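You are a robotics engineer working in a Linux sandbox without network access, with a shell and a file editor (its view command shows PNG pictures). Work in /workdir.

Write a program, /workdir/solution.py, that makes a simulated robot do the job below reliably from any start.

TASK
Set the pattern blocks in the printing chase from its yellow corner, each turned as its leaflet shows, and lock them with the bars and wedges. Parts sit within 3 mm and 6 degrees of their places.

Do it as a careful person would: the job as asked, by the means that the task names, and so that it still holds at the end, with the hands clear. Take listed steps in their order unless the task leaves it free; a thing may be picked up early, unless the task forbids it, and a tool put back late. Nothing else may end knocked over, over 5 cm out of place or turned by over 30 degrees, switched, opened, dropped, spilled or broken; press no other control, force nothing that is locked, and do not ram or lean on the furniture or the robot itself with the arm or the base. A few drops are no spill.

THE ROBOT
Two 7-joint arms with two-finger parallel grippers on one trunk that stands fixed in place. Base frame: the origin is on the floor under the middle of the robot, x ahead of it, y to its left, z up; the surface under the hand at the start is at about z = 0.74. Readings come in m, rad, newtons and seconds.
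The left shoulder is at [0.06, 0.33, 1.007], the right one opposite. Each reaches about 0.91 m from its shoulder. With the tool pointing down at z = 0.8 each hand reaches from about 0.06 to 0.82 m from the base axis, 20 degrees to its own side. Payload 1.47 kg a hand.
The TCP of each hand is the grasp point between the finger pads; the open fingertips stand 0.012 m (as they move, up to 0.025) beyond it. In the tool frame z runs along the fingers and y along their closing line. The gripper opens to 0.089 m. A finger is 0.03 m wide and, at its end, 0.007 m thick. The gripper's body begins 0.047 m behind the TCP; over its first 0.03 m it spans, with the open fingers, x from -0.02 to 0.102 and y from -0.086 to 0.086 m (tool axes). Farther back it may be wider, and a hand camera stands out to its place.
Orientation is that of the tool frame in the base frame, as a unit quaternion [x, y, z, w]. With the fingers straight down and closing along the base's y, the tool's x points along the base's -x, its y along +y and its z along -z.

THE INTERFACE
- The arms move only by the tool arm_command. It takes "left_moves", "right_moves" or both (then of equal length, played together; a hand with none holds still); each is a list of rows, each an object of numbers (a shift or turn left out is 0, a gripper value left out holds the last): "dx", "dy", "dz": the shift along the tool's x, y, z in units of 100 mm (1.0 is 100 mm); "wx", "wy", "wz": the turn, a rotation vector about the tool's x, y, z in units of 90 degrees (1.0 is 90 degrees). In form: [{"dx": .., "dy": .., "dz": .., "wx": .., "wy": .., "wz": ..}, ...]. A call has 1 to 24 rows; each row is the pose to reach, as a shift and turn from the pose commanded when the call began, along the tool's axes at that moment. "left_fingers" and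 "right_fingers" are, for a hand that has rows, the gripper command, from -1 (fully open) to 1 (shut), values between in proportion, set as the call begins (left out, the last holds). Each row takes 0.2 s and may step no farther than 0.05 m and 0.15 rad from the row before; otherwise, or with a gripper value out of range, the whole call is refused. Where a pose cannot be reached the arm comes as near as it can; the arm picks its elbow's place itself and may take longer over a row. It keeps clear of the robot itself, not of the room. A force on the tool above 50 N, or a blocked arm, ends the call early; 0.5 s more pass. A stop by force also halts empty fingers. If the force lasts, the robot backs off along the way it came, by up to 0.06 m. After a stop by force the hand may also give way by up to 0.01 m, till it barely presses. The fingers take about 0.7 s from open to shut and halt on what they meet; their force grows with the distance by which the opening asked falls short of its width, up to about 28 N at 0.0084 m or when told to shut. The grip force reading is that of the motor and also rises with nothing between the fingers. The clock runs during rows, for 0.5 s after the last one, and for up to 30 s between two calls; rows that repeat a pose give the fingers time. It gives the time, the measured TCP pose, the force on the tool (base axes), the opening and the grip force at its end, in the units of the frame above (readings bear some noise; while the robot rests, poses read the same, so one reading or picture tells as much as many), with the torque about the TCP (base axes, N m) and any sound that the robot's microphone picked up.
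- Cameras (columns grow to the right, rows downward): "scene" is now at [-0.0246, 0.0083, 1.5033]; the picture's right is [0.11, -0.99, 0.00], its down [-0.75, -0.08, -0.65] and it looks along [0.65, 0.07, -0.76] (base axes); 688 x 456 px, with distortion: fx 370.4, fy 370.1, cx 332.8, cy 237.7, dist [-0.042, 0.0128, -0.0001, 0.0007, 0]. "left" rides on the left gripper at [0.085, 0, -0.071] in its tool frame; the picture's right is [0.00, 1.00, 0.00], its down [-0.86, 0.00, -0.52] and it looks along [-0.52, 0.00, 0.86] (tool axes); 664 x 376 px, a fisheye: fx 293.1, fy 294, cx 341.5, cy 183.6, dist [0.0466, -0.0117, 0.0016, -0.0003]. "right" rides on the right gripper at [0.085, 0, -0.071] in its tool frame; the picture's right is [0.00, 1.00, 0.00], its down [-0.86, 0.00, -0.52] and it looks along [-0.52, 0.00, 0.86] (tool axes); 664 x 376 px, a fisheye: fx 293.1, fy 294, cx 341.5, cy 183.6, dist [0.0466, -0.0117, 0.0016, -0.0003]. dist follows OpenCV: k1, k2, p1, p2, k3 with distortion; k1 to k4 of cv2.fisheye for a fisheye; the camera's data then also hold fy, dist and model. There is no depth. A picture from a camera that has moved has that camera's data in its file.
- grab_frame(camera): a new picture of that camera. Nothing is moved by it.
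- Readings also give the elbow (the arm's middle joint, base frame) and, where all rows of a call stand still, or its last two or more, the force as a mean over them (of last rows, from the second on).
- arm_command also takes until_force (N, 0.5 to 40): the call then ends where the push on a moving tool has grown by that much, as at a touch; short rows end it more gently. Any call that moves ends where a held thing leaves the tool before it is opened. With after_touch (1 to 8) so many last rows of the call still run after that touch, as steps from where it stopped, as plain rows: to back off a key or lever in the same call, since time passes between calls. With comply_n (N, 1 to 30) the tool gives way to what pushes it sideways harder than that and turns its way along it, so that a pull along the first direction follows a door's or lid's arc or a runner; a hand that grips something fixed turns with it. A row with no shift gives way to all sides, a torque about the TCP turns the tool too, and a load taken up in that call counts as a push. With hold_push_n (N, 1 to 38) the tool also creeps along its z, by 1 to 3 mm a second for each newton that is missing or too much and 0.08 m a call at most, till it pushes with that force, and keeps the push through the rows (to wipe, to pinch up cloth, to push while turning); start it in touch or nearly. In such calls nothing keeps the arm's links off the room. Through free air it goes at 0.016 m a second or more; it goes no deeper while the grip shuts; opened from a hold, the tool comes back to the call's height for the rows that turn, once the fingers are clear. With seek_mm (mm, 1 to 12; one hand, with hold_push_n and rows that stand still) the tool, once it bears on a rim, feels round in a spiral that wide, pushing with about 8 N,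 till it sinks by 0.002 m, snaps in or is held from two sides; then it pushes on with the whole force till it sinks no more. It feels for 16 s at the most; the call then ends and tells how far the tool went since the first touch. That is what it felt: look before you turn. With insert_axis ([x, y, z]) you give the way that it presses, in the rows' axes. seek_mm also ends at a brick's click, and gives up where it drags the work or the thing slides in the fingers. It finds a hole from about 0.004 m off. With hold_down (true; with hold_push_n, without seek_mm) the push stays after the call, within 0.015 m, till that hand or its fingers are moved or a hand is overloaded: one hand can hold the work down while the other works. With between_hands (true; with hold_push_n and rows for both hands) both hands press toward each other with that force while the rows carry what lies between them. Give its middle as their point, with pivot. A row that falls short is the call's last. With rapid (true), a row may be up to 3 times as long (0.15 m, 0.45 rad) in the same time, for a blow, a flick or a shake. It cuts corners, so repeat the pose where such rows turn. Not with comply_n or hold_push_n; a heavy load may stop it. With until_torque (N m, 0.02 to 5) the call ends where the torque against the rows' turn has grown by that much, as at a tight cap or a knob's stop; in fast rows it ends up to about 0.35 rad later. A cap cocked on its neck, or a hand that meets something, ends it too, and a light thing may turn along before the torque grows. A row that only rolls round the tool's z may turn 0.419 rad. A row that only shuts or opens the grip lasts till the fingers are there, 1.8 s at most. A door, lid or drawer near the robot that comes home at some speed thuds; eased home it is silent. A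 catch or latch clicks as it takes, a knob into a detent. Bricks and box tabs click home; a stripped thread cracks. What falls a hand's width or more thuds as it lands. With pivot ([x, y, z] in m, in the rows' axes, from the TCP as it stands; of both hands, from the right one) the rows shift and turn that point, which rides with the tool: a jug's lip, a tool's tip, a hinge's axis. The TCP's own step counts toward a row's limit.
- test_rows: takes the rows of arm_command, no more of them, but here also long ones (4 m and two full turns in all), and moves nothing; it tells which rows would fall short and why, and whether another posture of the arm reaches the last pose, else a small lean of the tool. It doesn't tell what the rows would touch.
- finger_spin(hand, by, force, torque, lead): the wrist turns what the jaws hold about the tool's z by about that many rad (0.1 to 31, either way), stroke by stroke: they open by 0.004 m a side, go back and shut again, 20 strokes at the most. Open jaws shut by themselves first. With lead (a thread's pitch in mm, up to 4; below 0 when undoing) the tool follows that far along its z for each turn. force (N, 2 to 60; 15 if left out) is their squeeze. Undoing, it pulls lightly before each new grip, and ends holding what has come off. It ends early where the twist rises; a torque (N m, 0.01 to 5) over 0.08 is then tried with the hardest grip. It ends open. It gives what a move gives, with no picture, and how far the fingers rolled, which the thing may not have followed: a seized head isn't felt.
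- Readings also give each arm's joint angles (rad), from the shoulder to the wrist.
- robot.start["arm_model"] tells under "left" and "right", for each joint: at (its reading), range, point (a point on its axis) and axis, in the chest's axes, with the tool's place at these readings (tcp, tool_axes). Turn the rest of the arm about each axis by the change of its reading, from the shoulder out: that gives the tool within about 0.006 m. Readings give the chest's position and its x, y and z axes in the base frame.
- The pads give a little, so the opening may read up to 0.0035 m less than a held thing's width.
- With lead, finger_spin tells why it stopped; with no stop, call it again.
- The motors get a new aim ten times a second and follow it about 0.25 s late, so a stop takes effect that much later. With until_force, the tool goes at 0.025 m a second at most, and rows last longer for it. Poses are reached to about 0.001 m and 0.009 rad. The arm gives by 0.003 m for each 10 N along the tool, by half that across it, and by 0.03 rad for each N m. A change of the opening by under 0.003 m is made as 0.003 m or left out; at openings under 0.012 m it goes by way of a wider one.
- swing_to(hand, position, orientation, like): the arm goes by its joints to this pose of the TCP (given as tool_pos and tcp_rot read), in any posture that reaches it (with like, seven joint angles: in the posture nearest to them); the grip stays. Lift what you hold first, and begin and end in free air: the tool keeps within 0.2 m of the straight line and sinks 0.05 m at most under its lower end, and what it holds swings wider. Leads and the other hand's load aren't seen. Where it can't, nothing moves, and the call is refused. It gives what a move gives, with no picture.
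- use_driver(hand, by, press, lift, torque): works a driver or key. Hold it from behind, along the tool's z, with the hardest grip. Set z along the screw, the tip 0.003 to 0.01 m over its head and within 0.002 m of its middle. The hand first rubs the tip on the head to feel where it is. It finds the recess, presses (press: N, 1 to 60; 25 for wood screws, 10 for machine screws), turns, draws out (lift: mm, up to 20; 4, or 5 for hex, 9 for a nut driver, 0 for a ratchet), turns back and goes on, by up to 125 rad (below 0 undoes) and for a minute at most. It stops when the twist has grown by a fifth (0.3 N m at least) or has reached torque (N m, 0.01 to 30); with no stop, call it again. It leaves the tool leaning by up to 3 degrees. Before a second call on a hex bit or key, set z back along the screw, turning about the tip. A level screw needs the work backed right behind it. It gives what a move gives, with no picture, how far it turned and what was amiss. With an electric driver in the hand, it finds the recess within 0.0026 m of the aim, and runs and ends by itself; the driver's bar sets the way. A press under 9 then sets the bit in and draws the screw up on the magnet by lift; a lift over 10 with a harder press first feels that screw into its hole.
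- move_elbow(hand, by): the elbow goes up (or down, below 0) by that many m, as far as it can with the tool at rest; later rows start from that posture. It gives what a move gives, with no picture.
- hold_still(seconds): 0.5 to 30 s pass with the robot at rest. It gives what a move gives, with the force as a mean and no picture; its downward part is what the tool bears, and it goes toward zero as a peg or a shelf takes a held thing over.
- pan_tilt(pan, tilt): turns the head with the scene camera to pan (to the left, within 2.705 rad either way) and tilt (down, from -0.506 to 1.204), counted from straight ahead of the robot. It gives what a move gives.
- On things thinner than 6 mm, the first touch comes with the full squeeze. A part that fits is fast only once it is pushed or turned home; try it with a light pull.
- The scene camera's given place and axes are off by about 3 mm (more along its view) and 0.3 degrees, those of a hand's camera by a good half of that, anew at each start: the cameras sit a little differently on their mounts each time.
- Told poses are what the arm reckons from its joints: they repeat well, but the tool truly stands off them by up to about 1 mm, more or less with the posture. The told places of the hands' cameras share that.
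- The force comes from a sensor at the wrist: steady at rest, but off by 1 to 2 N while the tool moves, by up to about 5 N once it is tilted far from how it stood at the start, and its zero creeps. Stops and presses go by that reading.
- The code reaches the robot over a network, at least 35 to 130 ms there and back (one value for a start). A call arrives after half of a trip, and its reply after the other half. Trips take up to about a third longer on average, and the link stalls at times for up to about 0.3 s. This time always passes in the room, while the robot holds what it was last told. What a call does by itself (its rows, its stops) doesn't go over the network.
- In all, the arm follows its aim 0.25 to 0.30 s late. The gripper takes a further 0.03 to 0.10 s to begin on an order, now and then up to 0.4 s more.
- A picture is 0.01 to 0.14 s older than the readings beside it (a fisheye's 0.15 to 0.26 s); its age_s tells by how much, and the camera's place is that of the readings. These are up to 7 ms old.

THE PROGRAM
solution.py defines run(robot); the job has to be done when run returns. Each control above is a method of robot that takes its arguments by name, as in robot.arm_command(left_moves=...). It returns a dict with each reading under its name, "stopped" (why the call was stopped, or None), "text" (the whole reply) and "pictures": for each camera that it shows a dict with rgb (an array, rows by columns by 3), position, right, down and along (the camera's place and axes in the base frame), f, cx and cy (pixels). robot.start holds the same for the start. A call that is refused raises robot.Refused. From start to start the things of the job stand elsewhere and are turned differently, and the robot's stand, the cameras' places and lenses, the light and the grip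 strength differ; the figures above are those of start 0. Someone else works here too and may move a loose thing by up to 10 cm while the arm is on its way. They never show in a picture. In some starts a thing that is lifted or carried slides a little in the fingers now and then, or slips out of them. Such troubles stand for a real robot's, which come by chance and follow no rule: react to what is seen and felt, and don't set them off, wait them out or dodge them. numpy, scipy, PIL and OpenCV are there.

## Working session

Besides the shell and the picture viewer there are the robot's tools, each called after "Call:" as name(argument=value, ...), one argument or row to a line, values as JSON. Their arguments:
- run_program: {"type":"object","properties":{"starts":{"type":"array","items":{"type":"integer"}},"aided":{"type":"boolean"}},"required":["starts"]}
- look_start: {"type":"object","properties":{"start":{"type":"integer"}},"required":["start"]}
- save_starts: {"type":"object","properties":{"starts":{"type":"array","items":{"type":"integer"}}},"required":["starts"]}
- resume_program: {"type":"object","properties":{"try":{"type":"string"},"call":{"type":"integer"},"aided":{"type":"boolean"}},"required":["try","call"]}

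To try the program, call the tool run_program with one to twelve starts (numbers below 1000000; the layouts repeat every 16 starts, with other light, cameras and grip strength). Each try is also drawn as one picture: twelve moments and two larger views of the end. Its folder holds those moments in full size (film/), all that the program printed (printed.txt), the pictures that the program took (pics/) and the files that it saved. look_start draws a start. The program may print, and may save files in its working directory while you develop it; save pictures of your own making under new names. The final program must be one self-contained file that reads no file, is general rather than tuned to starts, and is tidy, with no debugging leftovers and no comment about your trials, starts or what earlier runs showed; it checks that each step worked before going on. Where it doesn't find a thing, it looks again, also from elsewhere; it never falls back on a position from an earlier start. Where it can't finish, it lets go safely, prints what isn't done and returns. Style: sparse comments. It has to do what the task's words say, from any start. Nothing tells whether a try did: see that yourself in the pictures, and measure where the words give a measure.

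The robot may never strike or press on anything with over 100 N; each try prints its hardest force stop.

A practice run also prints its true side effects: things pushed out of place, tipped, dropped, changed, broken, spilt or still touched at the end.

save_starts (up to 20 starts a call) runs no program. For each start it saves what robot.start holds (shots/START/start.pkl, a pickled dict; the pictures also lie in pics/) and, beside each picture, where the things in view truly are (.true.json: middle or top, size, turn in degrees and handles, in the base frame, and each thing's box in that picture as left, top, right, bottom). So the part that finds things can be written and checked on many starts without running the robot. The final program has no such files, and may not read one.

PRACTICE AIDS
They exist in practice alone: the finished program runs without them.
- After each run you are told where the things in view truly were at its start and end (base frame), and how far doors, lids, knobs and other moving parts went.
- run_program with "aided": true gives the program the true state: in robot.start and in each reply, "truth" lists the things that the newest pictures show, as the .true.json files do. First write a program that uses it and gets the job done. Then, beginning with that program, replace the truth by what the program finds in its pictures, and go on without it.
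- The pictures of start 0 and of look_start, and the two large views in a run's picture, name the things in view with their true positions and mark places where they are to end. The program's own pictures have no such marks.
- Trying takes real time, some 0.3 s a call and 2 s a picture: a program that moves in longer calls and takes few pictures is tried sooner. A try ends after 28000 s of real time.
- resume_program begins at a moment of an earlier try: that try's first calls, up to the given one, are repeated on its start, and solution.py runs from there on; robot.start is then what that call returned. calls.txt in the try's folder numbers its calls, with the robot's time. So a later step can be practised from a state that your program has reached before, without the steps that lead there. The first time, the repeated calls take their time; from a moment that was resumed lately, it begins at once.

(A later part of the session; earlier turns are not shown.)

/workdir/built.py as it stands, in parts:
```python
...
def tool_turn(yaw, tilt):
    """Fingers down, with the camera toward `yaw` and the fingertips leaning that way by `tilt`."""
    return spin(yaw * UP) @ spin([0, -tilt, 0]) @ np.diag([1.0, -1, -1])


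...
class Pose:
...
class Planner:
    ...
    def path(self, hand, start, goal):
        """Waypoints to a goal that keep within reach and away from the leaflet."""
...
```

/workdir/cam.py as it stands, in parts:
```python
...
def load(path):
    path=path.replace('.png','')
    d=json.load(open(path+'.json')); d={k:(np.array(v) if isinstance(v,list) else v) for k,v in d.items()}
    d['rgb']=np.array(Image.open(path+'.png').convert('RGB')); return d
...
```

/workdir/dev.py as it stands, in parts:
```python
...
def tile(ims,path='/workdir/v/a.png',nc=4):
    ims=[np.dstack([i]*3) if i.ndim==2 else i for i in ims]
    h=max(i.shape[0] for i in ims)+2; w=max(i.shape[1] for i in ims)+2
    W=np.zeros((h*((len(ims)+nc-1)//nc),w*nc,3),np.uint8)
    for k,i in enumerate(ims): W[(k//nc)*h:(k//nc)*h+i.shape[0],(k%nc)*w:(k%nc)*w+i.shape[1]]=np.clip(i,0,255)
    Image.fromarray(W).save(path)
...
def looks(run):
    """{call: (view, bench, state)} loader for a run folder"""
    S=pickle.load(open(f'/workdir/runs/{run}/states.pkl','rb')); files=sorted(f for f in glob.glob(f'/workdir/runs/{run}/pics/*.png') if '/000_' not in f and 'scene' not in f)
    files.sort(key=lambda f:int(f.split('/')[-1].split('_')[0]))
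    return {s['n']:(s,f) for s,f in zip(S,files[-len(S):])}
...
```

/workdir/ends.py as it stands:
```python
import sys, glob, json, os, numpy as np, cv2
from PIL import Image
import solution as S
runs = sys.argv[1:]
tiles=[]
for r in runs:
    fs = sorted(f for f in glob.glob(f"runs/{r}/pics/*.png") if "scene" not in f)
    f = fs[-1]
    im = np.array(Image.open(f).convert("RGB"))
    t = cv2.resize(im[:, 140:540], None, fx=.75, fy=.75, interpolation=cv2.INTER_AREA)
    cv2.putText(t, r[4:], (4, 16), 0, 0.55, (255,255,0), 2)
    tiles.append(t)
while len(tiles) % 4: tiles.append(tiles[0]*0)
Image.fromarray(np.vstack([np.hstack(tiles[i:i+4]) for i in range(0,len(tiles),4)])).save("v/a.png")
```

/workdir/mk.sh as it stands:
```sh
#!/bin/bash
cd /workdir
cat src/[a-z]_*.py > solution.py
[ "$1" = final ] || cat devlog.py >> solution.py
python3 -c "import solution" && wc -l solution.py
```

Call:
run_program(
  starts=[71,72,73,74,75,76,77,78,79,80,81,82],
)

```text
start 71: the program ran to its end; ended at 940 s after 550 calls; force stops 0; side effects: none; picture: runs/020_start71/film.png
truly, at the start (base frame, m): printing chase middle [0.646, -0.031, 0.75], turned -93.0 degrees; leaf block middle [0.646, 0.154, 0.76], turned -175.0 degrees; point block middle [0.649, -0.307, 0.76], turned -90.0 degrees; point block middle [0.577, -0.306, 0.76], turned 2.0 degrees; leaf block middle [0.742, 0.388, 0.754], turned -81.0 degrees; point block middle [0.651, -0.242, 0.76], turned 175.0 degrees; ring block middle [0.643, 0.286, 0.76], turned 177.0 degrees; ring block middle [0.588, 0.205, 0.76], turned 83.0 degrees; point block middle [0.575, -0.372, 0.76], turned -177.0 degrees; point block middle [0.719, 0.156, 0.76], turned -91.0 degrees; ring block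 middle [0.723, -0.243, 0.76], turned -91.0 degrees; ring block middle [0.648, -0.373, 0.76], turned 177.0 degrees; point block middle [0.718, 0.256, 0.76], turned -82.0 degrees; leaf block middle [0.57, 0.283, 0.76], turned 0.0 degrees; point block middle [0.574, 0.152, 0.76], turned 87.0 degrees; point block middle [0.722, -0.309, 0.76], turned 86.0 degrees
truly, at the end (base frame, m): printing chase middle [0.646, -0.031, 0.75], turned -93.0 degrees; leaf block middle [0.615, 0.045, 0.762], turned 87.0 degrees; point block middle [0.612, -0.027, 0.762], turned 87.0 degrees; point block middle [0.72, -0.032, 0.762], turned -3.0 degrees; leaf block middle [0.61, -0.063, 0.762], turned 177.0 degrees; point block middle [0.682, -0.066, 0.762], turned 177.0 degrees; ring block middle [0.648, -0.028, 0.762], turned 177.0 degrees; ring block middle [0.65, 0.008, 0.762], turned 87.0 degrees; point block middle [0.646, -0.064, 0.762], turned -93.0 degrees; point block middle [0.721, 0.004, 0.762], turned -93.0 degrees; ring block middle [0.686, 0.006, 0.762], turned -3.0 degrees; ring block middle [0.684, -0.03, 0.762], turned -93.0 degrees; point block middle [0.614, 0.009, 0.762], turned 177.0 degrees; leaf block middle [0.723, 0.04, 0.762], turned -3.0 degrees; point block middle [0.651, 0.044, 0.762], turned -3.0 degrees; point block middle [0.687, 0.042, 0.762], turned 87.0 degrees

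start 72: the program ran to its end; ended at 898 s after 504 calls; force stops 0; side effects: none; picture: runs/020_start72/film.png
truly, at the start (base frame, m): printing chase middle [0.643, 0.061, 0.75], turned 175.0 degrees; leaf block middle [0.652, 0.25, 0.76], turned -176.0 degrees; point block middle [0.631, -0.191, 0.76], turned 93.0 degrees; point block middle [0.579, -0.196, 0.76], turned 3.0 degrees; leaf block middle [0.646, 0.306, 0.76], turned -2.0 degrees; point block middle [0.652, -0.13, 0.76], turned 176.0 degrees; ring block middle [0.652, 0.382, 0.76], turned 176.0 degrees; ring block middle [0.579, 0.316, 0.76], turned 95.0 degrees; point block middle [0.579, -0.262, 0.76], turned -176.0 degrees; point block middle [0.725, 0.25, 0.76], turned -92.0 degrees; ring block middle [0.725, -0.13, 0.76], turned -90.0 degrees; ring block middle [0.652, -0.262, 0.76], turned 178.0 degrees; point block middle [0.725, 0.316, 0.76], turned 91.0 degrees; leaf block middle [0.579, 0.382, 0.76], turned -2.0 degrees; point block middle [0.579, 0.25, 0.76], turned 86.0 degrees; point block middle [0.718, -0.185, 0.76], turned 75.0 degrees
truly, at the end (base frame, m): printing chase middle [0.643, 0.061, 0.75], turned 175.0 degrees; leaf block middle [0.603, -0.009, 0.762], turned 175.0 degrees; point block middle [0.606, 0.027, 0.762], turned 85.0 degrees; point block middle [0.713, 0.016, 0.762], turned -5.0 degrees; leaf block middle [0.72, 0.088, 0.762], turned -5.0 degrees; point block middle [0.674, -0.016, 0.762], turned 175.0 degrees; ring block middle [0.681, 0.056, 0.762], turned -5.0 degrees; ring block middle [0.642, 0.023, 0.762], turned 175.0 degrees; point block middle [0.717, 0.052, 0.762], turned -95.0 degrees; point block middle [0.638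, -0.013, 0.762], turned -95.0 degrees; ring block middle [0.645, 0.059, 0.762], turned 85.0 degrees; ring block middle [0.678, 0.02, 0.762], turned -95.0 degrees; point block middle [0.684, 0.091, 0.762], turned 85.0 degrees; leaf block middle [0.613, 0.098, 0.762], turned 85.0 degrees; point block middle [0.609, 0.062, 0.762], turned 175.0 degrees; point block middle [0.649, 0.095, 0.762], turned -5.0 degrees

start 73: the program ran to its end; ended at 833 s after 482 calls; force stops 0; side effects: none; picture: runs/020_start73/film.png
truly, at the start (base frame, m): printing chase middle [0.623, 0.084, 0.75], turned -88.0 degrees; leaf block middle [0.627, 0.482, 0.754], turned -93.0 degrees; point block middle [0.649, -0.199, 0.76], turned -88.0 degrees; point block middle [0.576, -0.201, 0.76], turned 4.0 degrees; leaf block middle [0.64, 0.314, 0.76], turned 80.0 degrees; point block middle [0.647, -0.133, 0.76], turned 177.0 degrees; ring block middle [0.67, 0.369, 0.76], turned 103.0 degrees; ring block middle [0.579, 0.316, 0.76], turned 95.0 degrees; point block middle [0.586, -0.272, 0.76], turned -92.0 degrees; point block middle [0.725, 0.25, 0.76], turned -92.0 degrees; ring block middle [0.72, -0.132, 0.76], turned -89.0 degrees; ring block middle [0.65, -0.265, 0.76], turned 179.0 degrees; point block middle [0.725, 0.316, 0.76], turned 91.0 degrees; leaf block middle [0.579, 0.382, 0.76], turned -2.0 degrees; point block middle [0.579, 0.25, 0.76], turned 86.0 degrees; point block middle [0.721, -0.198, 0.76], turned 88.0 degrees
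truly, at the end (base frame, m): printing chase middle [0.623, 0.084, 0.75], turned -88.0 degrees; leaf block middle [0.699, 0.053, 0.762], turned -88.0 degrees; point block middle [0.623, 0.158, 0.762], turned 2.0 degrees; point block middle [0.697, 0.089, 0.762], turned 2.0 degrees; leaf block middle [0.587, 0.157, 0.762], turned 92.0 degrees; point block middle [0.663, 0.052, 0.762], turned -178.0 degrees; ring block middle [0.624, 0.122, 0.762], turned 92.0 degrees; ring block middle [0.66, 0.124, 0.762], turned 2.0 degrees; point block middle [0.627, 0.05, 0.762], turned -88.0 degrees; point block middle [0.696, 0.125, 0.762], turned -88.0 degrees; ring block middle [0.661, 0.088, 0.762], turned -88.0 degrees; ring block middle [0.626, 0.086, 0.762], turned -178.0 degrees; point block middle [0.588, 0.121, 0.762], turned -178.0 degrees; leaf block middle [0.695, 0.161, 0.762], turned 2.0 degrees; point block middle [0.659, 0.16, 0.762], turned 92.0 degrees; point block middle [0.59, 0.085, 0.762], turned 92.0 degrees

start 74: the program ran to its end; ended at 1001 s after 544 calls; force stops 0; side effects: none; picture: runs/020_start74/film.png
truly, at the start (base frame, m): printing chase middle [0.639, 0.06, 0.75], turned -97.0 degrees; leaf block middle [0.582, 0.487, 0.754], turned -89.0 degrees; point block middle [0.646, -0.19, 0.76], turned -88.0 degrees; point block middle [0.574, -0.192, 0.76], turned 5.0 degrees; leaf block middle [0.652, 0.316, 0.76], turned -175.0 degrees; point block middle [0.644, -0.124, 0.76], turned 177.0 degrees; ring block middle [0.652, 0.382, 0.76], turned 176.0 degrees; ring block middle [0.579, 0.316, 0.76], turned 95.0 degrees; point block middle [0.575, -0.258, 0.76], turned -174.0 degrees; point block middle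 [0.725, 0.25, 0.76], turned -92.0 degrees; ring block middle [0.714, -0.151, 0.76], turned 97.0 degrees; ring block middle [0.648, -0.256, 0.76], turned 179.0 degrees; point block middle [0.725, 0.316, 0.76], turned 91.0 degrees; leaf block middle [0.567, 0.377, 0.76], turned -137.0 degrees; point block middle [0.579, 0.25, 0.76], turned 86.0 degrees; point block middle [0.709, -0.243, 0.76], turned -3.0 degrees
truly, at the end (base frame, m): printing chase middle [0.639, 0.06, 0.75], turned -97.0 degrees; leaf block middle [0.721, 0.125, 0.762], turned -7.0 degrees; point block middle [0.637, 0.026, 0.762], turned -97.0 degrees; point block middle [0.713, 0.053, 0.762], turned -7.0 degrees; leaf block middle [0.614, 0.138, 0.762], turned 83.0 degrees; point block middle [0.673, 0.022, 0.762], turned 173.0 degrees; ring block middle [0.677, 0.058, 0.762], turned -97.0 degrees; ring block middle [0.681, 0.093, 0.762], turned -7.0 degrees; point block middle [0.61, 0.102, 0.762], turned 173.0 degrees; point block middle [0.717, 0.089, 0.762], turned -97.0 degrees; ring block middle [0.645, 0.098, 0.762], turned 83.0 degrees; ring block middle [0.641, 0.062, 0.762], turned 173.0 degrees; point block middle [0.65, 0.133, 0.762], turned -7.0 degrees; leaf block middle [0.708, 0.018, 0.762], turned -97.0 degrees; point block middle [0.685, 0.129, 0.762], turned 83.0 degrees; point block middle [0.605, 0.066, 0.762], turned 83.0 degrees

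start 75: the program ran to its end; ended at 1008 s after 539 calls; force stops 0; side effects: none; picture: runs/020_start75/film.png
truly, at the start (base frame, m): printing chase middle [0.625, 0.059, 0.75], turned -87.0 degrees; leaf block middle [0.652, 0.25, 0.76], turned -176.0 degrees; point block middle [0.65, -0.225, 0.76], turned -87.0 degrees; point block middle [0.578, -0.227, 0.76], turned 5.0 degrees; leaf block middle [0.653, 0.328, 0.76], turned -4.0 degrees; point block middle [0.648, -0.159, 0.76], turned 177.0 degrees; ring block middle [0.652, 0.382, 0.76], turned 176.0 degrees; ring block middle [0.579, 0.355, 0.76], turned -149.0 degrees; point block middle [0.579, -0.293, 0.76], turned -174.0 degrees; point block middle [0.725, 0.25, 0.76], turned -92.0 degrees; ring block middle [0.721, -0.157, 0.76], turned -88.0 degrees; ring block middle [0.673, -0.277, 0.76], turned -94.0 degrees; point block middle [0.725, 0.316, 0.76], turned 91.0 degrees; leaf block middle [0.592, 0.485, 0.754], turned -15.0 degrees; point block middle [0.579, 0.25, 0.76], turned 86.0 degrees; point block middle [0.723, -0.223, 0.76], turned 89.0 degrees
truly, at the end (base frame, m): printing chase middle [0.625, 0.059, 0.75], turned -87.0 degrees; leaf block middle [0.593, 0.024, 0.762], turned -177.0 degrees; point block middle [0.624, 0.134, 0.762], turned 3.0 degrees; point block middle [0.699, 0.065, 0.762], turned 3.0 degrees; leaf block middle [0.588, 0.132, 0.762], turned 93.0 degrees; point block middle [0.629, 0.026, 0.762], turned -87.0 degrees; ring block middle [0.626, 0.098, 0.762], turned 93.0 degrees; ring block middle [0.663, 0.063, 0.762], turned -87.0 degrees; point block middle [0.665, 0.027, 0.762], turned -177.0 degrees; point block middle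 [0.698, 0.101, 0.762], turned -87.0 degrees; ring block middle [0.662, 0.099, 0.762], turned 3.0 degrees; ring block middle [0.627, 0.062, 0.762], turned -177.0 degrees; point block middle [0.591, 0.06, 0.762], turned 93.0 degrees; leaf block middle [0.696, 0.137, 0.762], turned 3.0 degrees; point block middle [0.66, 0.135, 0.762], turned 93.0 degrees; point block middle [0.59, 0.096, 0.762], turned -177.0 degrees

start 76: the program ran to its end; ended at 888 s after 506 calls; force stops 0; side effects: none; picture: runs/020_start76/film.png
truly, at the start (base frame, m): printing chase middle [0.645, 0.125, 0.75], turned 3.0 degrees; leaf block middle [0.696, 0.314, 0.76], turned -172.0 degrees; point block middle [0.694, -0.153, 0.76], turned -92.0 degrees; point block middle [0.622, -0.15, 0.76], turned 1.0 degrees; leaf block middle [0.691, 0.379, 0.76], turned -171.0 degrees; point block middle [0.697, -0.087, 0.76], turned 173.0 degrees; ring block middle [0.687, 0.445, 0.76], turned 180.0 degrees; ring block middle [0.607, 0.368, 0.76], turned 156.0 degrees; point block middle [0.619, -0.216, 0.76], turned -178.0 degrees; point block middle [0.768, 0.319, 0.76], turned -88.0 degrees; ring block middle [0.77, -0.09, 0.76], turned -92.0 degrees; ring block middle [0.715, -0.219, 0.76], turned -13.0 degrees; point block middle [0.764, 0.384, 0.76], turned 95.0 degrees; leaf block middle [0.614, 0.44, 0.76], turned 2.0 degrees; point block middle [0.624, 0.309, 0.76], turned 90.0 degrees; point block middle [0.767, -0.156, 0.76], turned 84.0 degrees
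truly, at the end (base frame, m): printing chase middle [0.645, 0.125, 0.75], turned 3.0 degrees; leaf block middle [0.674, 0.201, 0.762], turned 3.0 degrees; point block middle [0.678, 0.129, 0.762], turned 3.0 degrees; point block middle [0.57, 0.124, 0.762], turned 93.0 degrees; leaf block middle [0.68, 0.093, 0.762], turned -87.0 degrees; point block middle [0.608, 0.09, 0.762], turned -87.0 degrees; ring block middle [0.606, 0.125, 0.762], turned -177.0 degrees; ring block middle [0.604, 0.161, 0.762], turned 93.0 degrees; point block middle [0.568, 0.16, 0.762], turned -177.0 degrees; point block middle [0.676, 0.165, 0.762], turned -87.0 degrees; ring block middle [0.642, 0.127, 0.762], turned -87.0 degrees; ring block middle [0.64, 0.163, 0.762], turned 3.0 degrees; point block middle [0.638, 0.199, 0.762], turned 93.0 degrees; leaf block middle [0.567, 0.195, 0.762], turned 93.0 degrees; point block middle [0.602, 0.197, 0.762], turned 3.0 degrees; point block middle [0.644, 0.091, 0.762], turned -177.0 degrees

start 77: the program ran to its end; ended at 951 s after 556 calls; force stops 0; side effects: none; picture: runs/020_start77/film.png
truly, at the start (base frame, m): printing chase middle [0.593, 0.053, 0.75], turned 87.0 degrees; leaf block middle [0.652, 0.25, 0.76], turned -176.0 degrees; point block middle [0.65, -0.205, 0.76], turned -92.0 degrees; point block middle [0.577, -0.202, 0.76], turned 1.0 degrees; leaf block middle [0.652, 0.316, 0.76], turned -175.0 degrees; point block middle [0.653, -0.139, 0.76], turned 173.0 degrees; ring block middle [0.652, 0.382, 0.76], turned 176.0 degrees; ring block middle [0.579, 0.316, 0.76], turned 95.0 degrees; point block middle [0.575, -0.268, 0.76], turned -178.0 degrees; point block middle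 [0.725, 0.25, 0.76], turned -92.0 degrees; ring block middle [0.725, -0.142, 0.76], turned -92.0 degrees; ring block middle [0.647, -0.271, 0.76], turned 175.0 degrees; point block middle [0.729, 0.329, 0.76], turned 26.0 degrees; leaf block middle [0.579, 0.382, 0.76], turned -2.0 degrees; point block middle [0.579, 0.25, 0.76], turned 86.0 degrees; point block middle [0.725, -0.218, 0.76], turned 95.0 degrees
truly, at the end (base frame, m): printing chase middle [0.593, 0.053, 0.75], turned 87.0 degrees; leaf block middle [0.52, 0.09, 0.762], turned 87.0 degrees; point block middle [0.626, 0.049, 0.762], turned -93.0 degrees; point block middle [0.556, 0.089, 0.762], turned -3.0 degrees; leaf block middle [0.628, 0.085, 0.762], turned -3.0 degrees; point block middle [0.518, 0.054, 0.762], turned 177.0 degrees; ring block middle [0.553, 0.017, 0.762], turned 177.0 degrees; ring block middle [0.554, 0.053, 0.762], turned 87.0 degrees; point block middle [0.587, -0.021, 0.762], turned 177.0 degrees; point block middle [0.551, -0.019, 0.762], turned -93.0 degrees; ring block middle [0.589, 0.015, 0.762], turned -93.0 degrees; ring block middle [0.59, 0.051, 0.762], turned -3.0 degrees; point block middle [0.625, 0.013, 0.762], turned -3.0 degrees; leaf block middle [0.623, -0.023, 0.762], turned -93.0 degrees; point block middle [0.517, 0.018, 0.762], turned 87.0 degrees; point block middle [0.592, 0.087, 0.762], turned 87.0 degrees

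start 78: the program ran to its end; ended at 909 s after 518 calls; force stops 0; side effects: none; picture: runs/020_start78/film.png
truly, at the start (base frame, m): printing chase middle [0.601, 0.071, 0.75], turned -92.0 degrees; leaf block middle [0.652, 0.25, 0.76], turned -176.0 degrees; point block middle [0.652, -0.196, 0.76], turned -89.0 degrees; point block middle [0.579, -0.196, 0.76], turned 3.0 degrees; leaf block middle [0.652, 0.316, 0.76], turned -175.0 degrees; point block middle [0.652, -0.13, 0.76], turned 176.0 degrees; ring block middle [0.652, 0.382, 0.76], turned 176.0 degrees; ring block middle [0.579, 0.316, 0.76], turned 95.0 degrees; point block middle [0.589, -0.262, 0.76], turned 175.0 degrees; point block middle [0.725, 0.25, 0.76], turned -92.0 degrees; ring block middle [0.725, -0.13, 0.76], turned -90.0 degrees; ring block middle [0.652, -0.262, 0.76], turned 178.0 degrees; point block middle [0.725, 0.316, 0.76], turned 91.0 degrees; leaf block middle [0.579, 0.382, 0.76], turned -2.0 degrees; point block middle [0.579, 0.25, 0.76], turned 86.0 degrees; point block middle [0.714, -0.197, 0.76], turned 15.0 degrees
truly, at the end (base frame, m): printing chase middle [0.601, 0.071, 0.75], turned -92.0 degrees; leaf block middle [0.566, 0.038, 0.762], turned 178.0 degrees; point block middle [0.602, 0.037, 0.762], turned -92.0 degrees; point block middle [0.641, 0.144, 0.762], turned 88.0 degrees; leaf block middle [0.569, 0.146, 0.762], turned 88.0 degrees; point block middle [0.638, 0.036, 0.762], turned 178.0 degrees; ring block middle [0.604, 0.109, 0.762], turned 88.0 degrees; ring block middle [0.64, 0.108, 0.762], turned -2.0 degrees; point block middle [0.568, 0.11, 0.762], turned 178.0 degrees; point block middle [0.676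, 0.107, 0.762], turned -92.0 degrees; ring block middle [0.639, 0.072, 0.762], turned -92.0 degrees; ring block middle [0.603, 0.073, 0.762], turned 178.0 degrees; point block middle [0.567, 0.074, 0.762], turned 88.0 degrees; leaf block middle [0.677, 0.143, 0.762], turned -2.0 degrees; point block middle [0.675, 0.071, 0.762], turned -2.0 degrees; point block middle [0.605, 0.145, 0.762], turned -2.0 degrees

start 79: the program ran to its end; ended at 1000 s after 554 calls; force stops 0; side effects: none; picture: runs/020_start79/film.png
truly, at the start (base frame, m): printing chase middle [0.676, 0.006, 0.75], turned -98.0 degrees; leaf block middle [0.604, 0.436, 0.754], turned 110.0 degrees; point block middle [0.702, -0.246, 0.76], turned -89.0 degrees; point block middle [0.629, -0.246, 0.76], turned 3.0 degrees; leaf block middle [0.719, 0.268, 0.76], turned -100.0 degrees; point block middle [0.702, -0.18, 0.76], turned 176.0 degrees; ring block middle [0.736, 0.323, 0.76], turned -81.0 degrees; ring block middle [0.629, 0.266, 0.76], turned 95.0 degrees; point block middle [0.629, -0.312, 0.76], turned -176.0 degrees; point block middle [0.714, 0.206, 0.76], turned -26.0 degrees; ring block middle [0.775, -0.18, 0.76], turned -90.0 degrees; ring block middle [0.702, -0.312, 0.76], turned 178.0 degrees; point block middle [0.775, 0.266, 0.76], turned 91.0 degrees; leaf block middle [0.629, 0.332, 0.76], turned -2.0 degrees; point block middle [0.629, 0.2, 0.76], turned 86.0 degrees; point block middle [0.779, -0.284, 0.76], turned -42.0 degrees
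truly, at the end (base frame, m): printing chase middle [0.676, 0.006, 0.75], turned -98.0 degrees; leaf block middle [0.653, 0.084, 0.762], turned 82.0 degrees; point block middle [0.643, 0.013, 0.762], turned 82.0 degrees; point block middle [0.688, 0.079, 0.762], turned -8.0 degrees; leaf block middle [0.637, -0.023, 0.762], turned 172.0 degrees; point block middle [0.709, -0.033, 0.762], turned 172.0 degrees; ring block middle [0.678, 0.008, 0.762], turned 172.0 degrees; ring block middle [0.719, 0.038, 0.762], turned -8.0 degrees; point block middle [0.673, -0.028, 0.762], turned -98.0 degrees; point block middle [0.755, 0.033, 0.762], turned -98.0 degrees; ring block middle [0.714, 0.003, 0.762], turned -98.0 degrees; ring block middle [0.683, 0.044, 0.762], turned 82.0 degrees; point block middle [0.648, 0.049, 0.762], turned 172.0 degrees; leaf block middle [0.76, 0.069, 0.762], turned -8.0 degrees; point block middle [0.724, 0.074, 0.762], turned 82.0 degrees; point block middle [0.749, -0.002, 0.762], turned -8.0 degrees

start 80: the program ran to its end; ended at 891 s after 507 calls; force stops 0; side effects: none; picture: runs/020_start80/film.png
truly, at the start (base frame, m): printing chase middle [0.614, 0.005, 0.75], turned -179.0 degrees; leaf block middle [0.652, 0.2, 0.76], turned -176.0 degrees; point block middle [0.652, -0.246, 0.76], turned -89.0 degrees; point block middle [0.579, -0.246, 0.76], turned 3.0 degrees; leaf block middle [0.652, 0.266, 0.76], turned -175.0 degrees; point block middle [0.652, -0.18, 0.76], turned 176.0 degrees; ring block middle [0.567, 0.334, 0.76], turned 34.0 degrees; ring block middle [0.579, 0.266, 0.76], turned 95.0 degrees; point block middle [0.579, -0.312, 0.76], turned -176.0 degrees; point block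 middle [0.725, 0.2, 0.76], turned -92.0 degrees; ring block middle [0.725, -0.18, 0.76], turned -90.0 degrees; ring block middle [0.652, -0.312, 0.76], turned 178.0 degrees; point block middle [0.743, 0.35, 0.76], turned 106.0 degrees; leaf block middle [0.623, 0.437, 0.754], turned 93.0 degrees; point block middle [0.579, 0.2, 0.76], turned 86.0 degrees; point block middle [0.73, -0.262, 0.76], turned 16.0 degrees
truly, at the end (base frame, m): printing chase middle [0.614, 0.005, 0.75], turned -179.0 degrees; leaf block middle [0.582, -0.07, 0.762], turned -179.0 degrees; point block middle [0.654, -0.069, 0.762], turned -179.0 degrees; point block middle [0.689, -0.032, 0.762], turned 1.0 degrees; leaf block middle [0.579, 0.038, 0.762], turned 91.0 degrees; point block middle [0.58, 0.002, 0.762], turned -179.0 degrees; ring block middle [0.652, 0.003, 0.762], turned 1.0 degrees; ring block middle [0.616, 0.003, 0.762], turned 91.0 degrees; point block middle [0.688, 0.004, 0.762], turned -89.0 degrees; point block middle [0.618, -0.069, 0.762], turned -89.0 degrees; ring block middle [0.653, -0.033, 0.762], turned -89.0 degrees; ring block middle [0.617, -0.033, 0.762], turned -179.0 degrees; point block middle [0.651, 0.039, 0.762], turned 91.0 degrees; leaf block middle [0.687, 0.04, 0.762], turned 1.0 degrees; point block middle [0.581, -0.034, 0.762], turned 91.0 degrees; point block middle [0.615, 0.039, 0.762], turned 1.0 degrees

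start 81: the program ran to its end; ended at 1002 s after 554 calls; force stops 0; side effects: none; picture: runs/020_start81/film.png
truly, at the start (base frame, m): printing chase middle [0.604, 0.065, 0.75], turned 166.0 degrees; leaf block middle [0.652, 0.25, 0.76], turned -176.0 degrees; point block middle [0.646, -0.182, 0.76], turned 3.0 degrees; point block middle [0.579, -0.196, 0.76], turned 3.0 degrees; leaf block middle [0.652, 0.316, 0.76], turned -175.0 degrees; point block middle [0.652, -0.13, 0.76], turned 176.0 degrees; ring block middle [0.652, 0.382, 0.76], turned 176.0 degrees; ring block middle [0.579, 0.316, 0.76], turned 95.0 degrees; point block middle [0.579, -0.262, 0.76], turned -176.0 degrees; point block middle [0.725, 0.25, 0.76], turned -92.0 degrees; ring block middle [0.725, -0.13, 0.76], turned -90.0 degrees; ring block middle [0.652, -0.262, 0.76], turned 178.0 degrees; point block middle [0.725, 0.316, 0.76], turned 91.0 degrees; leaf block middle [0.591, 0.487, 0.754], turned 71.0 degrees; point block middle [0.579, 0.25, 0.76], turned 86.0 degrees; point block middle [0.742, -0.212, 0.76], turned 111.0 degrees
truly, at the end (base frame, m): printing chase middle [0.604, 0.065, 0.75], turned 166.0 degrees; leaf block middle [0.553, 0.002, 0.762], turned 166.0 degrees; point block middle [0.614, 0.098, 0.762], turned -14.0 degrees; point block middle [0.666, 0.01, 0.762], turned -14.0 degrees; leaf block middle [0.579, 0.106, 0.762], turned 76.0 degrees; point block middle [0.675, 0.045, 0.762], turned -104.0 degrees; ring block middle [0.596, 0.028, 0.762], turned 166.0 degrees; ring block middle [0.64, 0.054, 0.762], turned -14.0 degrees; point block middle [0.622, -0.016, 0.762], turned 166.0 degrees; point block middle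 [0.587, -0.007, 0.762], turned -104.0 degrees; ring block middle [0.631, 0.019, 0.762], turned -104.0 degrees; ring block middle [0.605, 0.063, 0.762], turned 76.0 degrees; point block middle [0.649, 0.089, 0.762], turned 76.0 degrees; leaf block middle [0.684, 0.08, 0.762], turned -14.0 degrees; point block middle [0.561, 0.037, 0.762], turned 76.0 degrees; point block middle [0.57, 0.072, 0.762], turned 166.0 degrees

start 82: the program ran to its end; ended at 877 s after 487 calls; force stops 0; side effects: none; picture: runs/020_start82/film.png
truly, at the start (base frame, m): printing chase middle [0.66, 0.051, 0.75], turned -178.0 degrees; leaf block middle [0.652, 0.25, 0.76], turned -176.0 degrees; point block middle [0.652, -0.196, 0.76], turned -89.0 degrees; point block middle [0.579, -0.196, 0.76], turned 3.0 degrees; leaf block middle [0.652, 0.316, 0.76], turned -175.0 degrees; point block middle [0.652, -0.13, 0.76], turned 176.0 degrees; ring block middle [0.675, 0.375, 0.76], turned -152.0 degrees; ring block middle [0.579, 0.316, 0.76], turned 95.0 degrees; point block middle [0.579, -0.262, 0.76], turned -176.0 degrees; point block middle [0.725, 0.25, 0.76], turned -92.0 degrees; ring block middle [0.725, -0.13, 0.76], turned -90.0 degrees; ring block middle [0.652, -0.262, 0.76], turned 178.0 degrees; point block middle [0.738, 0.334, 0.76], turned -105.0 degrees; leaf block middle [0.691, 0.486, 0.754], turned 104.0 degrees; point block middle [0.579, 0.25, 0.76], turned 86.0 degrees; point block middle [0.748, -0.215, 0.76], turned -178.0 degrees
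truly, at the end (base frame, m): printing chase middle [0.66, 0.051, 0.75], turned -178.0 degrees; leaf block middle [0.625, 0.083, 0.762], turned 92.0 degrees; point block middle [0.664, -0.024, 0.762], turned -88.0 degrees; point block middle [0.735, 0.014, 0.762], turned 2.0 degrees; leaf block middle [0.628, -0.024, 0.762], turned -178.0 degrees; point block middle [0.7, -0.023, 0.762], turned -178.0 degrees; ring block middle [0.663, 0.012, 0.762], turned -178.0 degrees; ring block middle [0.698, 0.049, 0.762], turned 2.0 degrees; point block middle [0.626, 0.048, 0.762], turned -178.0 degrees; point block middle [0.734, 0.05, 0.762], turned -88.0 degrees; ring block middle [0.662, 0.048, 0.762], turned 92.0 degrees; ring block middle [0.699, 0.013, 0.762], turned -88.0 degrees; point block middle [0.697, 0.085, 0.762], turned 92.0 degrees; leaf block middle [0.733, 0.086, 0.762], turned 2.0 degrees; point block middle [0.627, 0.012, 0.762], turned 92.0 degrees; point block middle [0.661, 0.084, 0.762], turned 2.0 degrees
```

```bash
cd /workdir && md5sum solution.py runs/020_start71/solution.py && wc -c runs/020_*/printed.txt | tail -13 && python3 ends.py $(cd runs; ls -d 020_*) && sed -n '1,3p;24,34p' runs/020_start71/calls.txt | cut -c1-220; ls runs/020_start71 runs/020_start71/pics | tail -8
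```

```text
9bbfdcec47f10378323280bea2b76d8e  solution.py
9bbfdcec47f10378323280bea2b76d8e  runs/020_start71/solution.py
0 runs/020_start71/printed.txt
0 runs/020_start72/printed.txt
0 runs/020_start73/printed.txt
0 runs/020_start74/printed.txt
0 runs/020_start75/printed.txt
0 runs/020_start76/printed.txt
0 runs/020_start77/printed.txt
0 runs/020_start78/printed.txt
0 runs/020_start79/printed.txt
0 runs/020_start80/printed.txt
0 runs/020_start81/printed.txt
0 runs/020_start82/printed.txt
0 total
1 4.2 s swing_to
2 7.2 s swing_to
3 8.3 s pan_tilt
24 52.5 s grab_frame
25 55.4 s arm_command
26 57.0 s arm_command
27 58.4 s arm_command
28 59.6 s arm_command
29 63.2 s arm_command
30 63.2 s grab_frame
31 64.3 s arm_command
32 67.3 s arm_command
33 69.1 s arm_command
34 71.1 s arm_command
589_left.json
589_left.png
596_left.json
596_left.png
599_left.json
599_left.png
601_left.json
601_left.png
```

View /workdir/v/a.png

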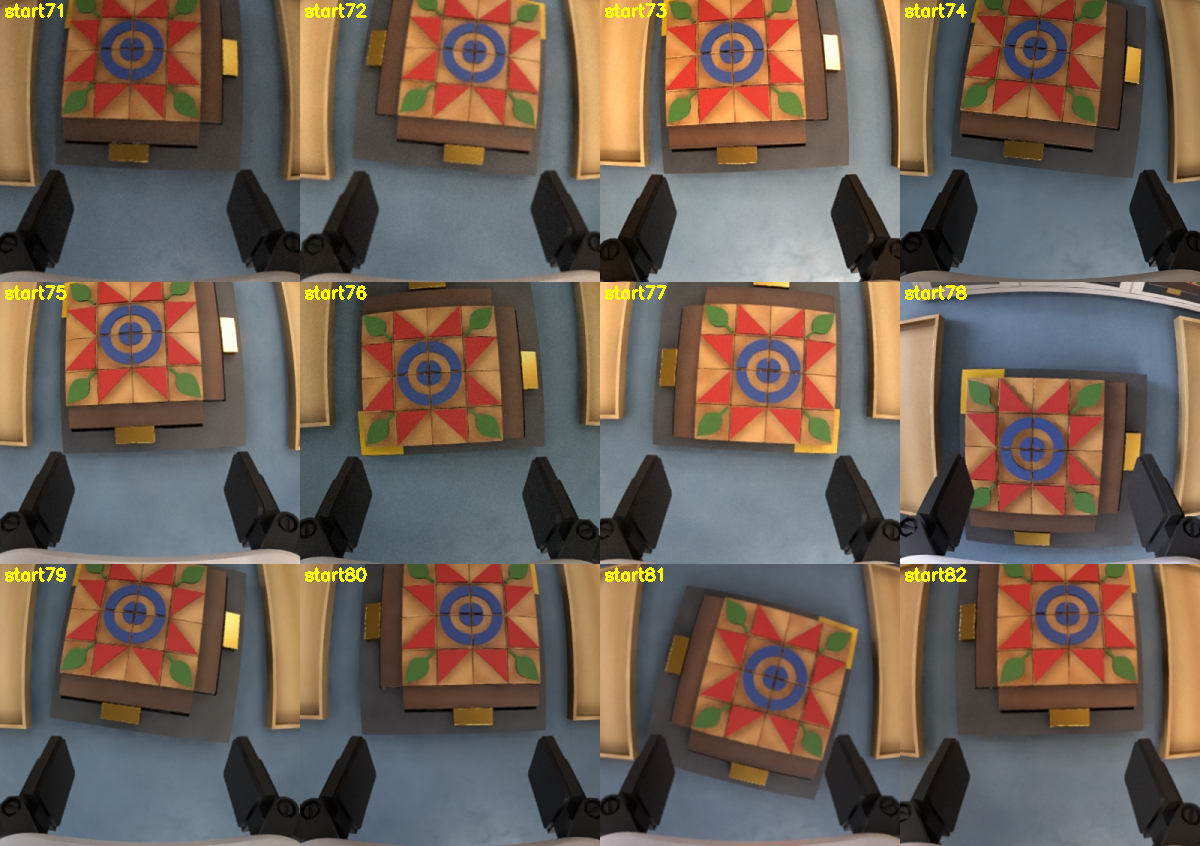

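```bash
cd /workdir && cat runs/020_start71/pics/601_left.json | head -c 700; echo; cat > t49.py <<'EOF'
from dev import *
import os
for r in sorted(glob.glob('runs/020_*')):
    fs=sorted((f for f in glob.glob(r+'/pics/*.json') if '/000_' not in f and 'true' not in f),key=lambda f:int(os.path.basename(f).split('_')[0]))
    J=[(os.path.basename(f)[:-5],json.load(open(f))) for f in fs]
    H=[(n,np.array(j['position']),np.array(j['along'])) for n,j in J if 'scene' not in n]
    # vantage looks at height 0.87 have a fixed camera axis and height
    cam=Pose((0,0,.87),tool_turn(0,.5))([.085,0,-.071]); ax=tool_turn(0,.5)@[-.52,0,.86]
    low=[i for i,(n,p,a) in enumerate(H) if abs(p[2]-cam[2])<.004 and a@ax>.995]
    groups=[]
    for i in low:
        if groups and i==groups[-1][-1]+1: groups[-1].append(i)
        else: groups.append([i])
    ncalls=sum('grab_frame' in l for l in open(r+'/calls.txt'))
    print(r[5:],len(J),ncalls,[(H[g[0]][0],len(g)) for g in groups])
EOF
OMP_NUM_THREADS=1 python3 t49.py; python3 - <<'EOF'
from dev import *
ims=[]
for r in sorted(glob.glob('runs/020_*')):
    im=np.array(Image.open(sorted(glob.glob(r+'/film/*.png'))[-1]).convert('RGB')); 
    im=cv2.resize(im,(440,int(440*im.shape[0]/im.shape[1])),interpolation=cv2.INTER_AREA); cv2.putText(im,r[9:],(4,16),0,.55,(255,255,0),2); ims.append(im)
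tile(ims,nc=3)
EOF
```

```text
{"position": [0.5875, -0.0301, 0.9923], "right": [-0.0034, -1.0, 0.0017], "down": [-0.9992, 0.0034, 0.0417], "along": [-0.0417, -0.0015, -0.9992], "f": 293.1, "cx": 341.5, "cy": 183.6, "fy": 294.0, "dist": [0.0466, -0.0117, 0.0016, -0.0003], "model": "fisheye", "age_s": 0.172}
020_start71 89 89 [('299_right', 8), ('463_right', 4)]
020_start72 79 79 [('324_left', 4)]
020_start73 74 74 []
020_start74 88 88 [('258_right', 8), ('558_left', 4)]
020_start75 80 80 [('552_left', 4)]
020_start76 76 76 []
020_start77 90 90 [('457_left', 4), ('562_left', 8)]
020_start78 82 82 [('130_right', 4)]
020_start79 90 90 [('307_right', 4), ('398_right', 4), ('560_left', 4)]
020_start80 79 79 [('081_left', 4)]
020_start81 90 90 [('128_right', 4), ('386_left', 8)]
020_start82 74 74 []
```

View /workdir/v/a.png

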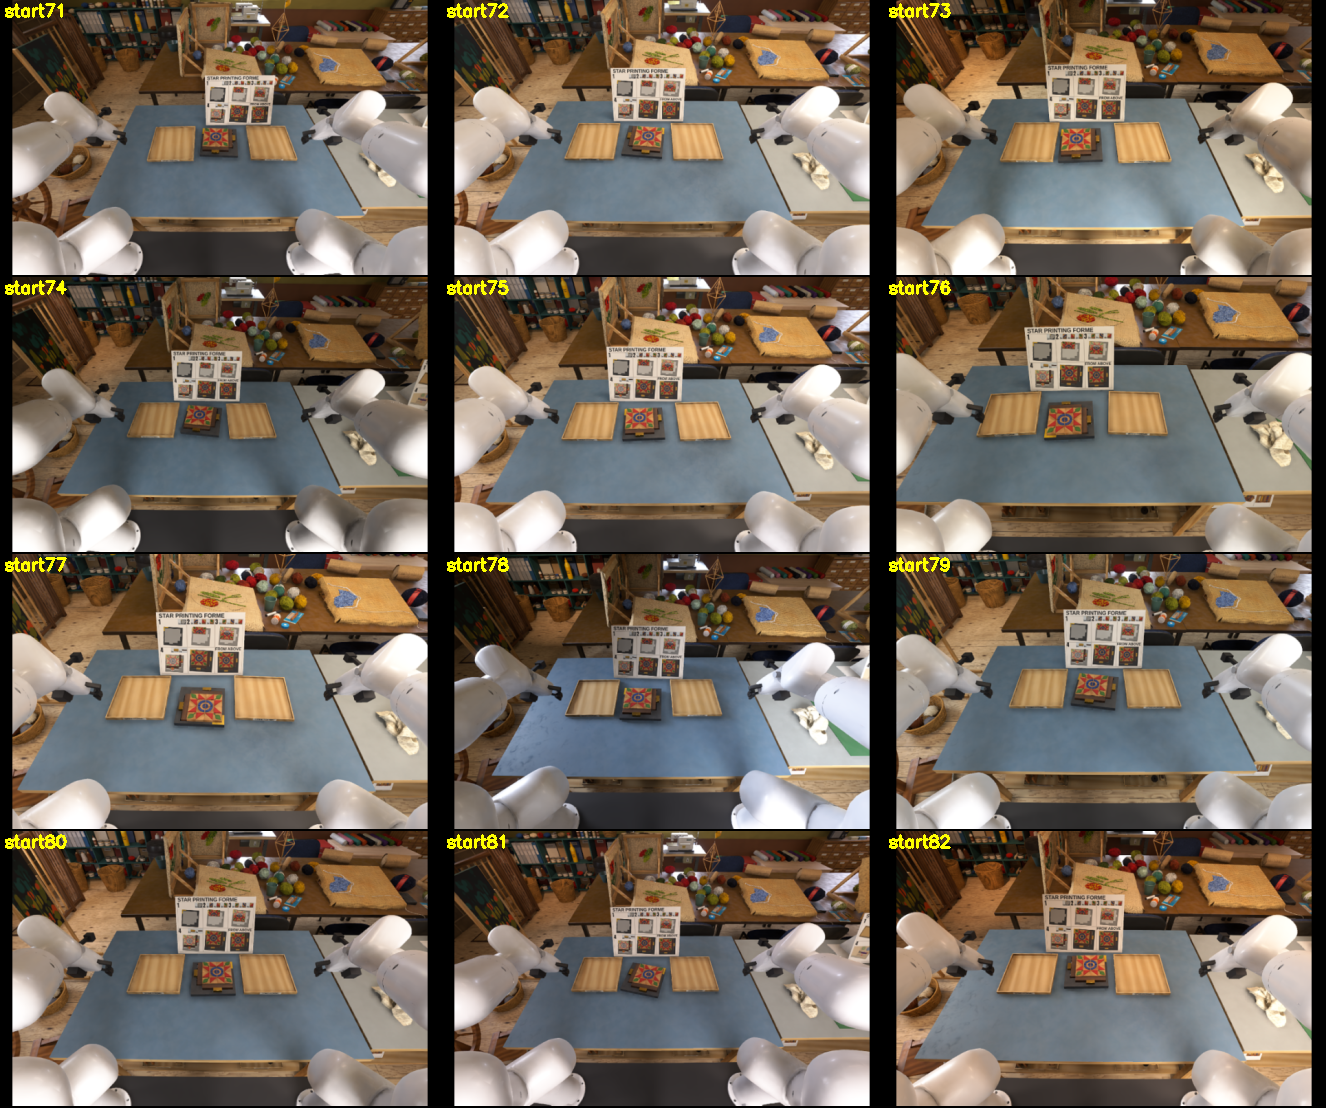

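```bash
cd /workdir && cut -d' ' -f4- runs/020_*/calls.txt | sort | uniq -c | head; cat > t50.py <<'EOF'
from dev import *
import os
E={71:[299,463],72:[324],74:[258,558],75:[552],77:[457,562],78:[130],79:[307,398,560],80:[81],81:[128,386]}
ims=[]
for s,ns in E.items():
    r=f'runs/020_start{s}'
    fs=sorted((f for f in glob.glob(r+'/pics/*.png') if '/000_' not in f),key=lambda f:int(os.path.basename(f).split('_')[0]))
    num=[int(os.path.basename(f).split('_')[0]) for f in fs]
    C=[l.split() for l in open(r+'/calls.txt')]; G=[i for i,c in enumerate(C) if c[3]=='grab_frame']
    for n in ns:
        k=num.index(n)
        print(s,n,'prev pics',num[k-2:k],'durations',[round(float(C[i][1])-float(C[i-1][1]),1) for i in range(G[k-1]+1,G[k])])
        for j in (k-1,k):
            im=np.array(Image.open(fs[j]).convert('RGB')); im=cv2.resize(im[:,60:620],None,fx=.55,fy=.55,interpolation=cv2.INTER_AREA)
            cv2.putText(im,f'{s}:{num[j]}',(4,16),0,.55,(255,255,0),2); ims.append(im)
tile(ims[:16],'/workdir/v/a.png',4); tile(ims[16:],'/workdir/v/b.png',4)
EOF
OMP_NUM_THREADS=1 python3 t50.py
```

```text
   4873 arm_command
    991 grab_frame
     12 hold_still
     12 pan_tilt
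    154 swing_to
    259 test_rows
71 299 prev pics [283, 289] durations [2.1, 1.8, 1.7, 1.4, 1.9, 1.0, 1.1, 2.0]
71 463 prev pics [449, 454] durations [1.8, 1.4, 1.2, 1.1, 1.1, 1.0, 2.0]
72 324 prev pics [308, 321] durations [2.8, 4.2]
74 258 prev pics [242, 248] durations [3.2, 1.6, 1.3, 1.3, 2.1, 1.0, 1.2, 2.0]
74 558 prev pics [543, 549] durations [1.6, 1.5, 1.3, 1.3, 1.8, 1.1, 1.2, 4.5]
75 552 prev pics [531, 536] durations [2.0, 2.1, 1.5, 1.9, 1.9, 1.5, 4.8, 1.3, 1.3, 2.8, 1.3, 1.3, 4.3, 1.2, 4.7]
77 457 prev pics [447, 453] durations [1.3, 1.0, 2.0]
77 562 prev pics [538, 547] durations [1.4, 2.4, 1.8, 1.6, 1.6, 2.2, 1.0, 1.5, 2.9, 1.4, 1.9, 1.2, 1.4, 3.0]
78 130 prev pics [120, 123] durations [2.0, 1.6, 1.1, 1.4, 4.2]
79 307 prev pics [293, 299] durations [2.2, 1.6, 1.5, 1.3, 1.1, 1.0, 2.1]
79 398 prev pics [383, 389] durations [1.9, 1.6, 1.7, 1.2, 3.1, 1.0, 1.1, 2.4]
79 560 prev pics [546, 551] durations [1.7, 1.5, 1.2, 1.5, 2.7, 1.1, 1.0, 4.3]
80 81 prev pics [71, 76] durations [2.3, 1.1, 2.0]
81 128 prev pics [111, 115] durations [3.0, 1.7, 1.8, 1.3, 1.0, 1.1, 4.7, 1.7, 1.5, 3.2]
81 386 prev pics [375, 377] durations [1.2, 3.3, 1.5, 1.1, 1.3, 1.5, 3.0]
```

View /workdir/v/a.png

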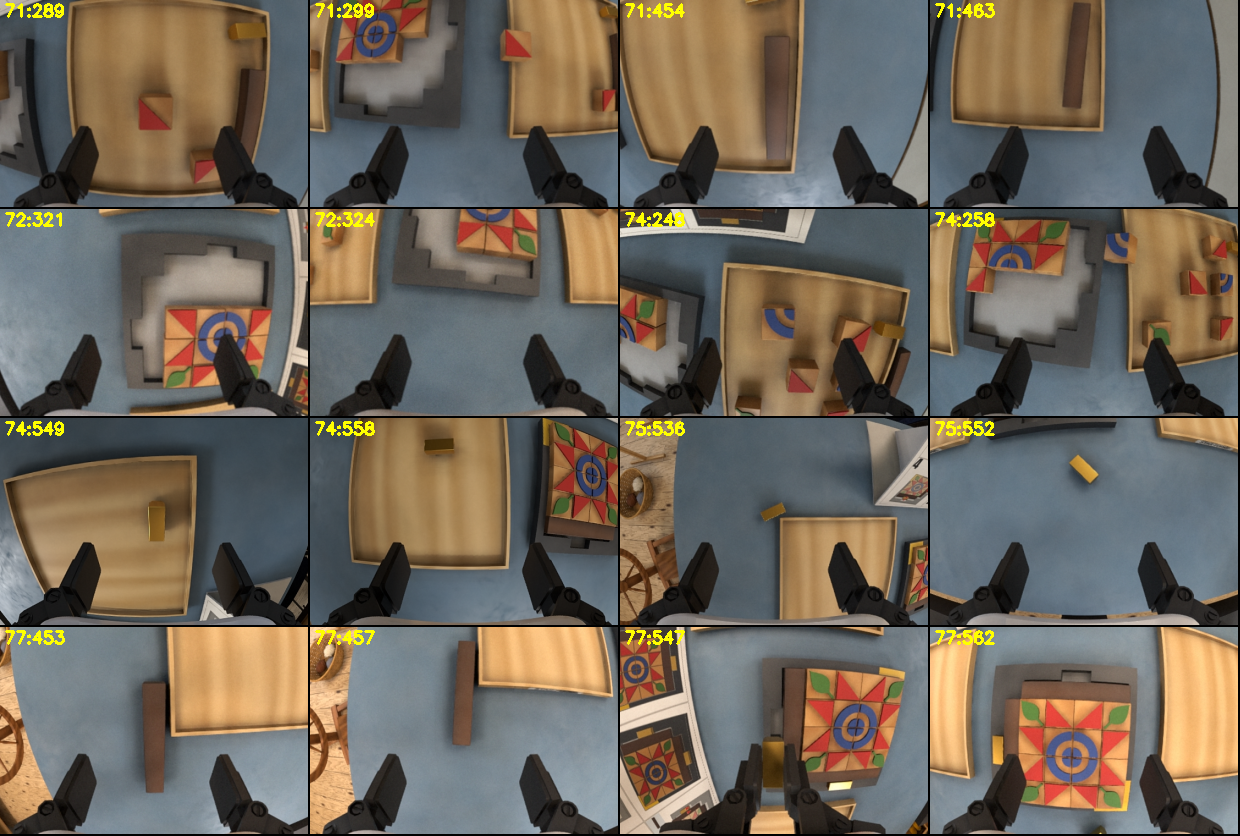

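View /workdir/v/b.png

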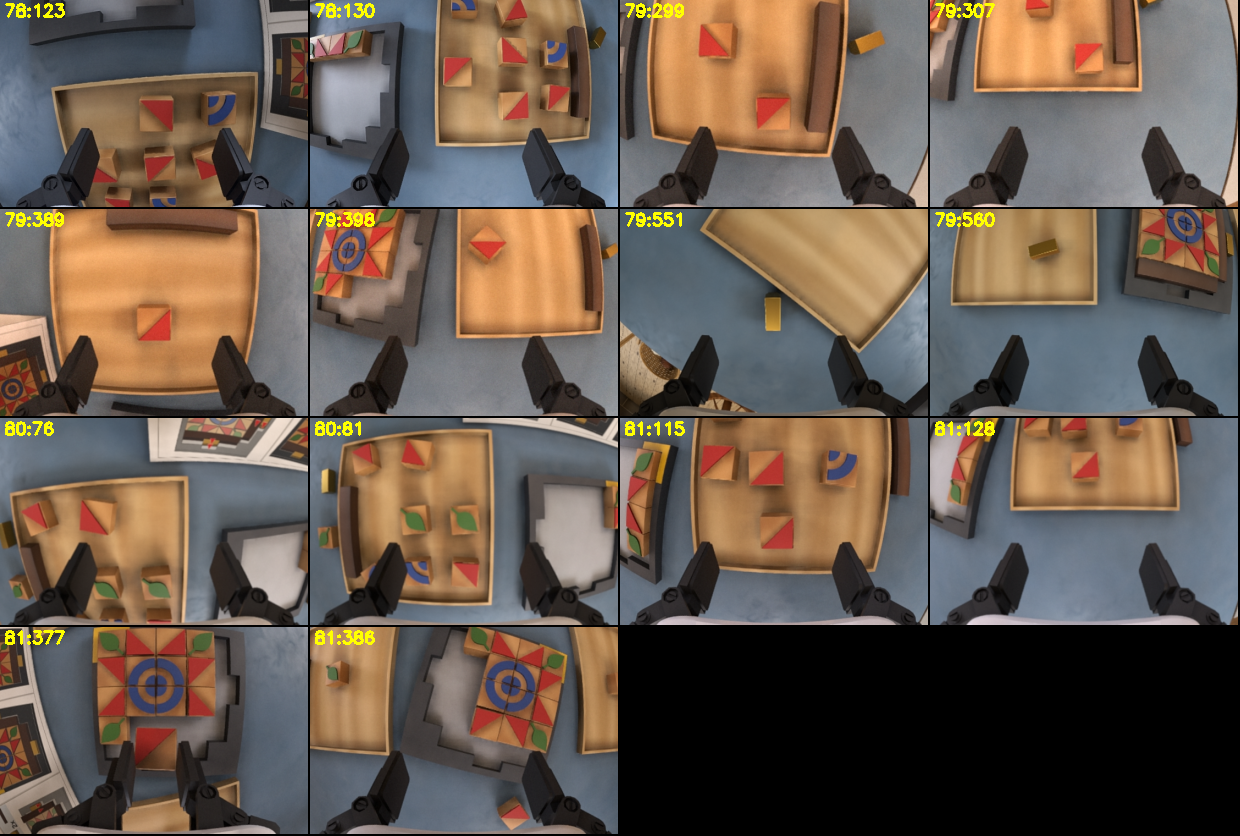

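```bash
cd /workdir && cp solution.py final_020.py && ./mk.sh
```

```text
2144 solution.py
```

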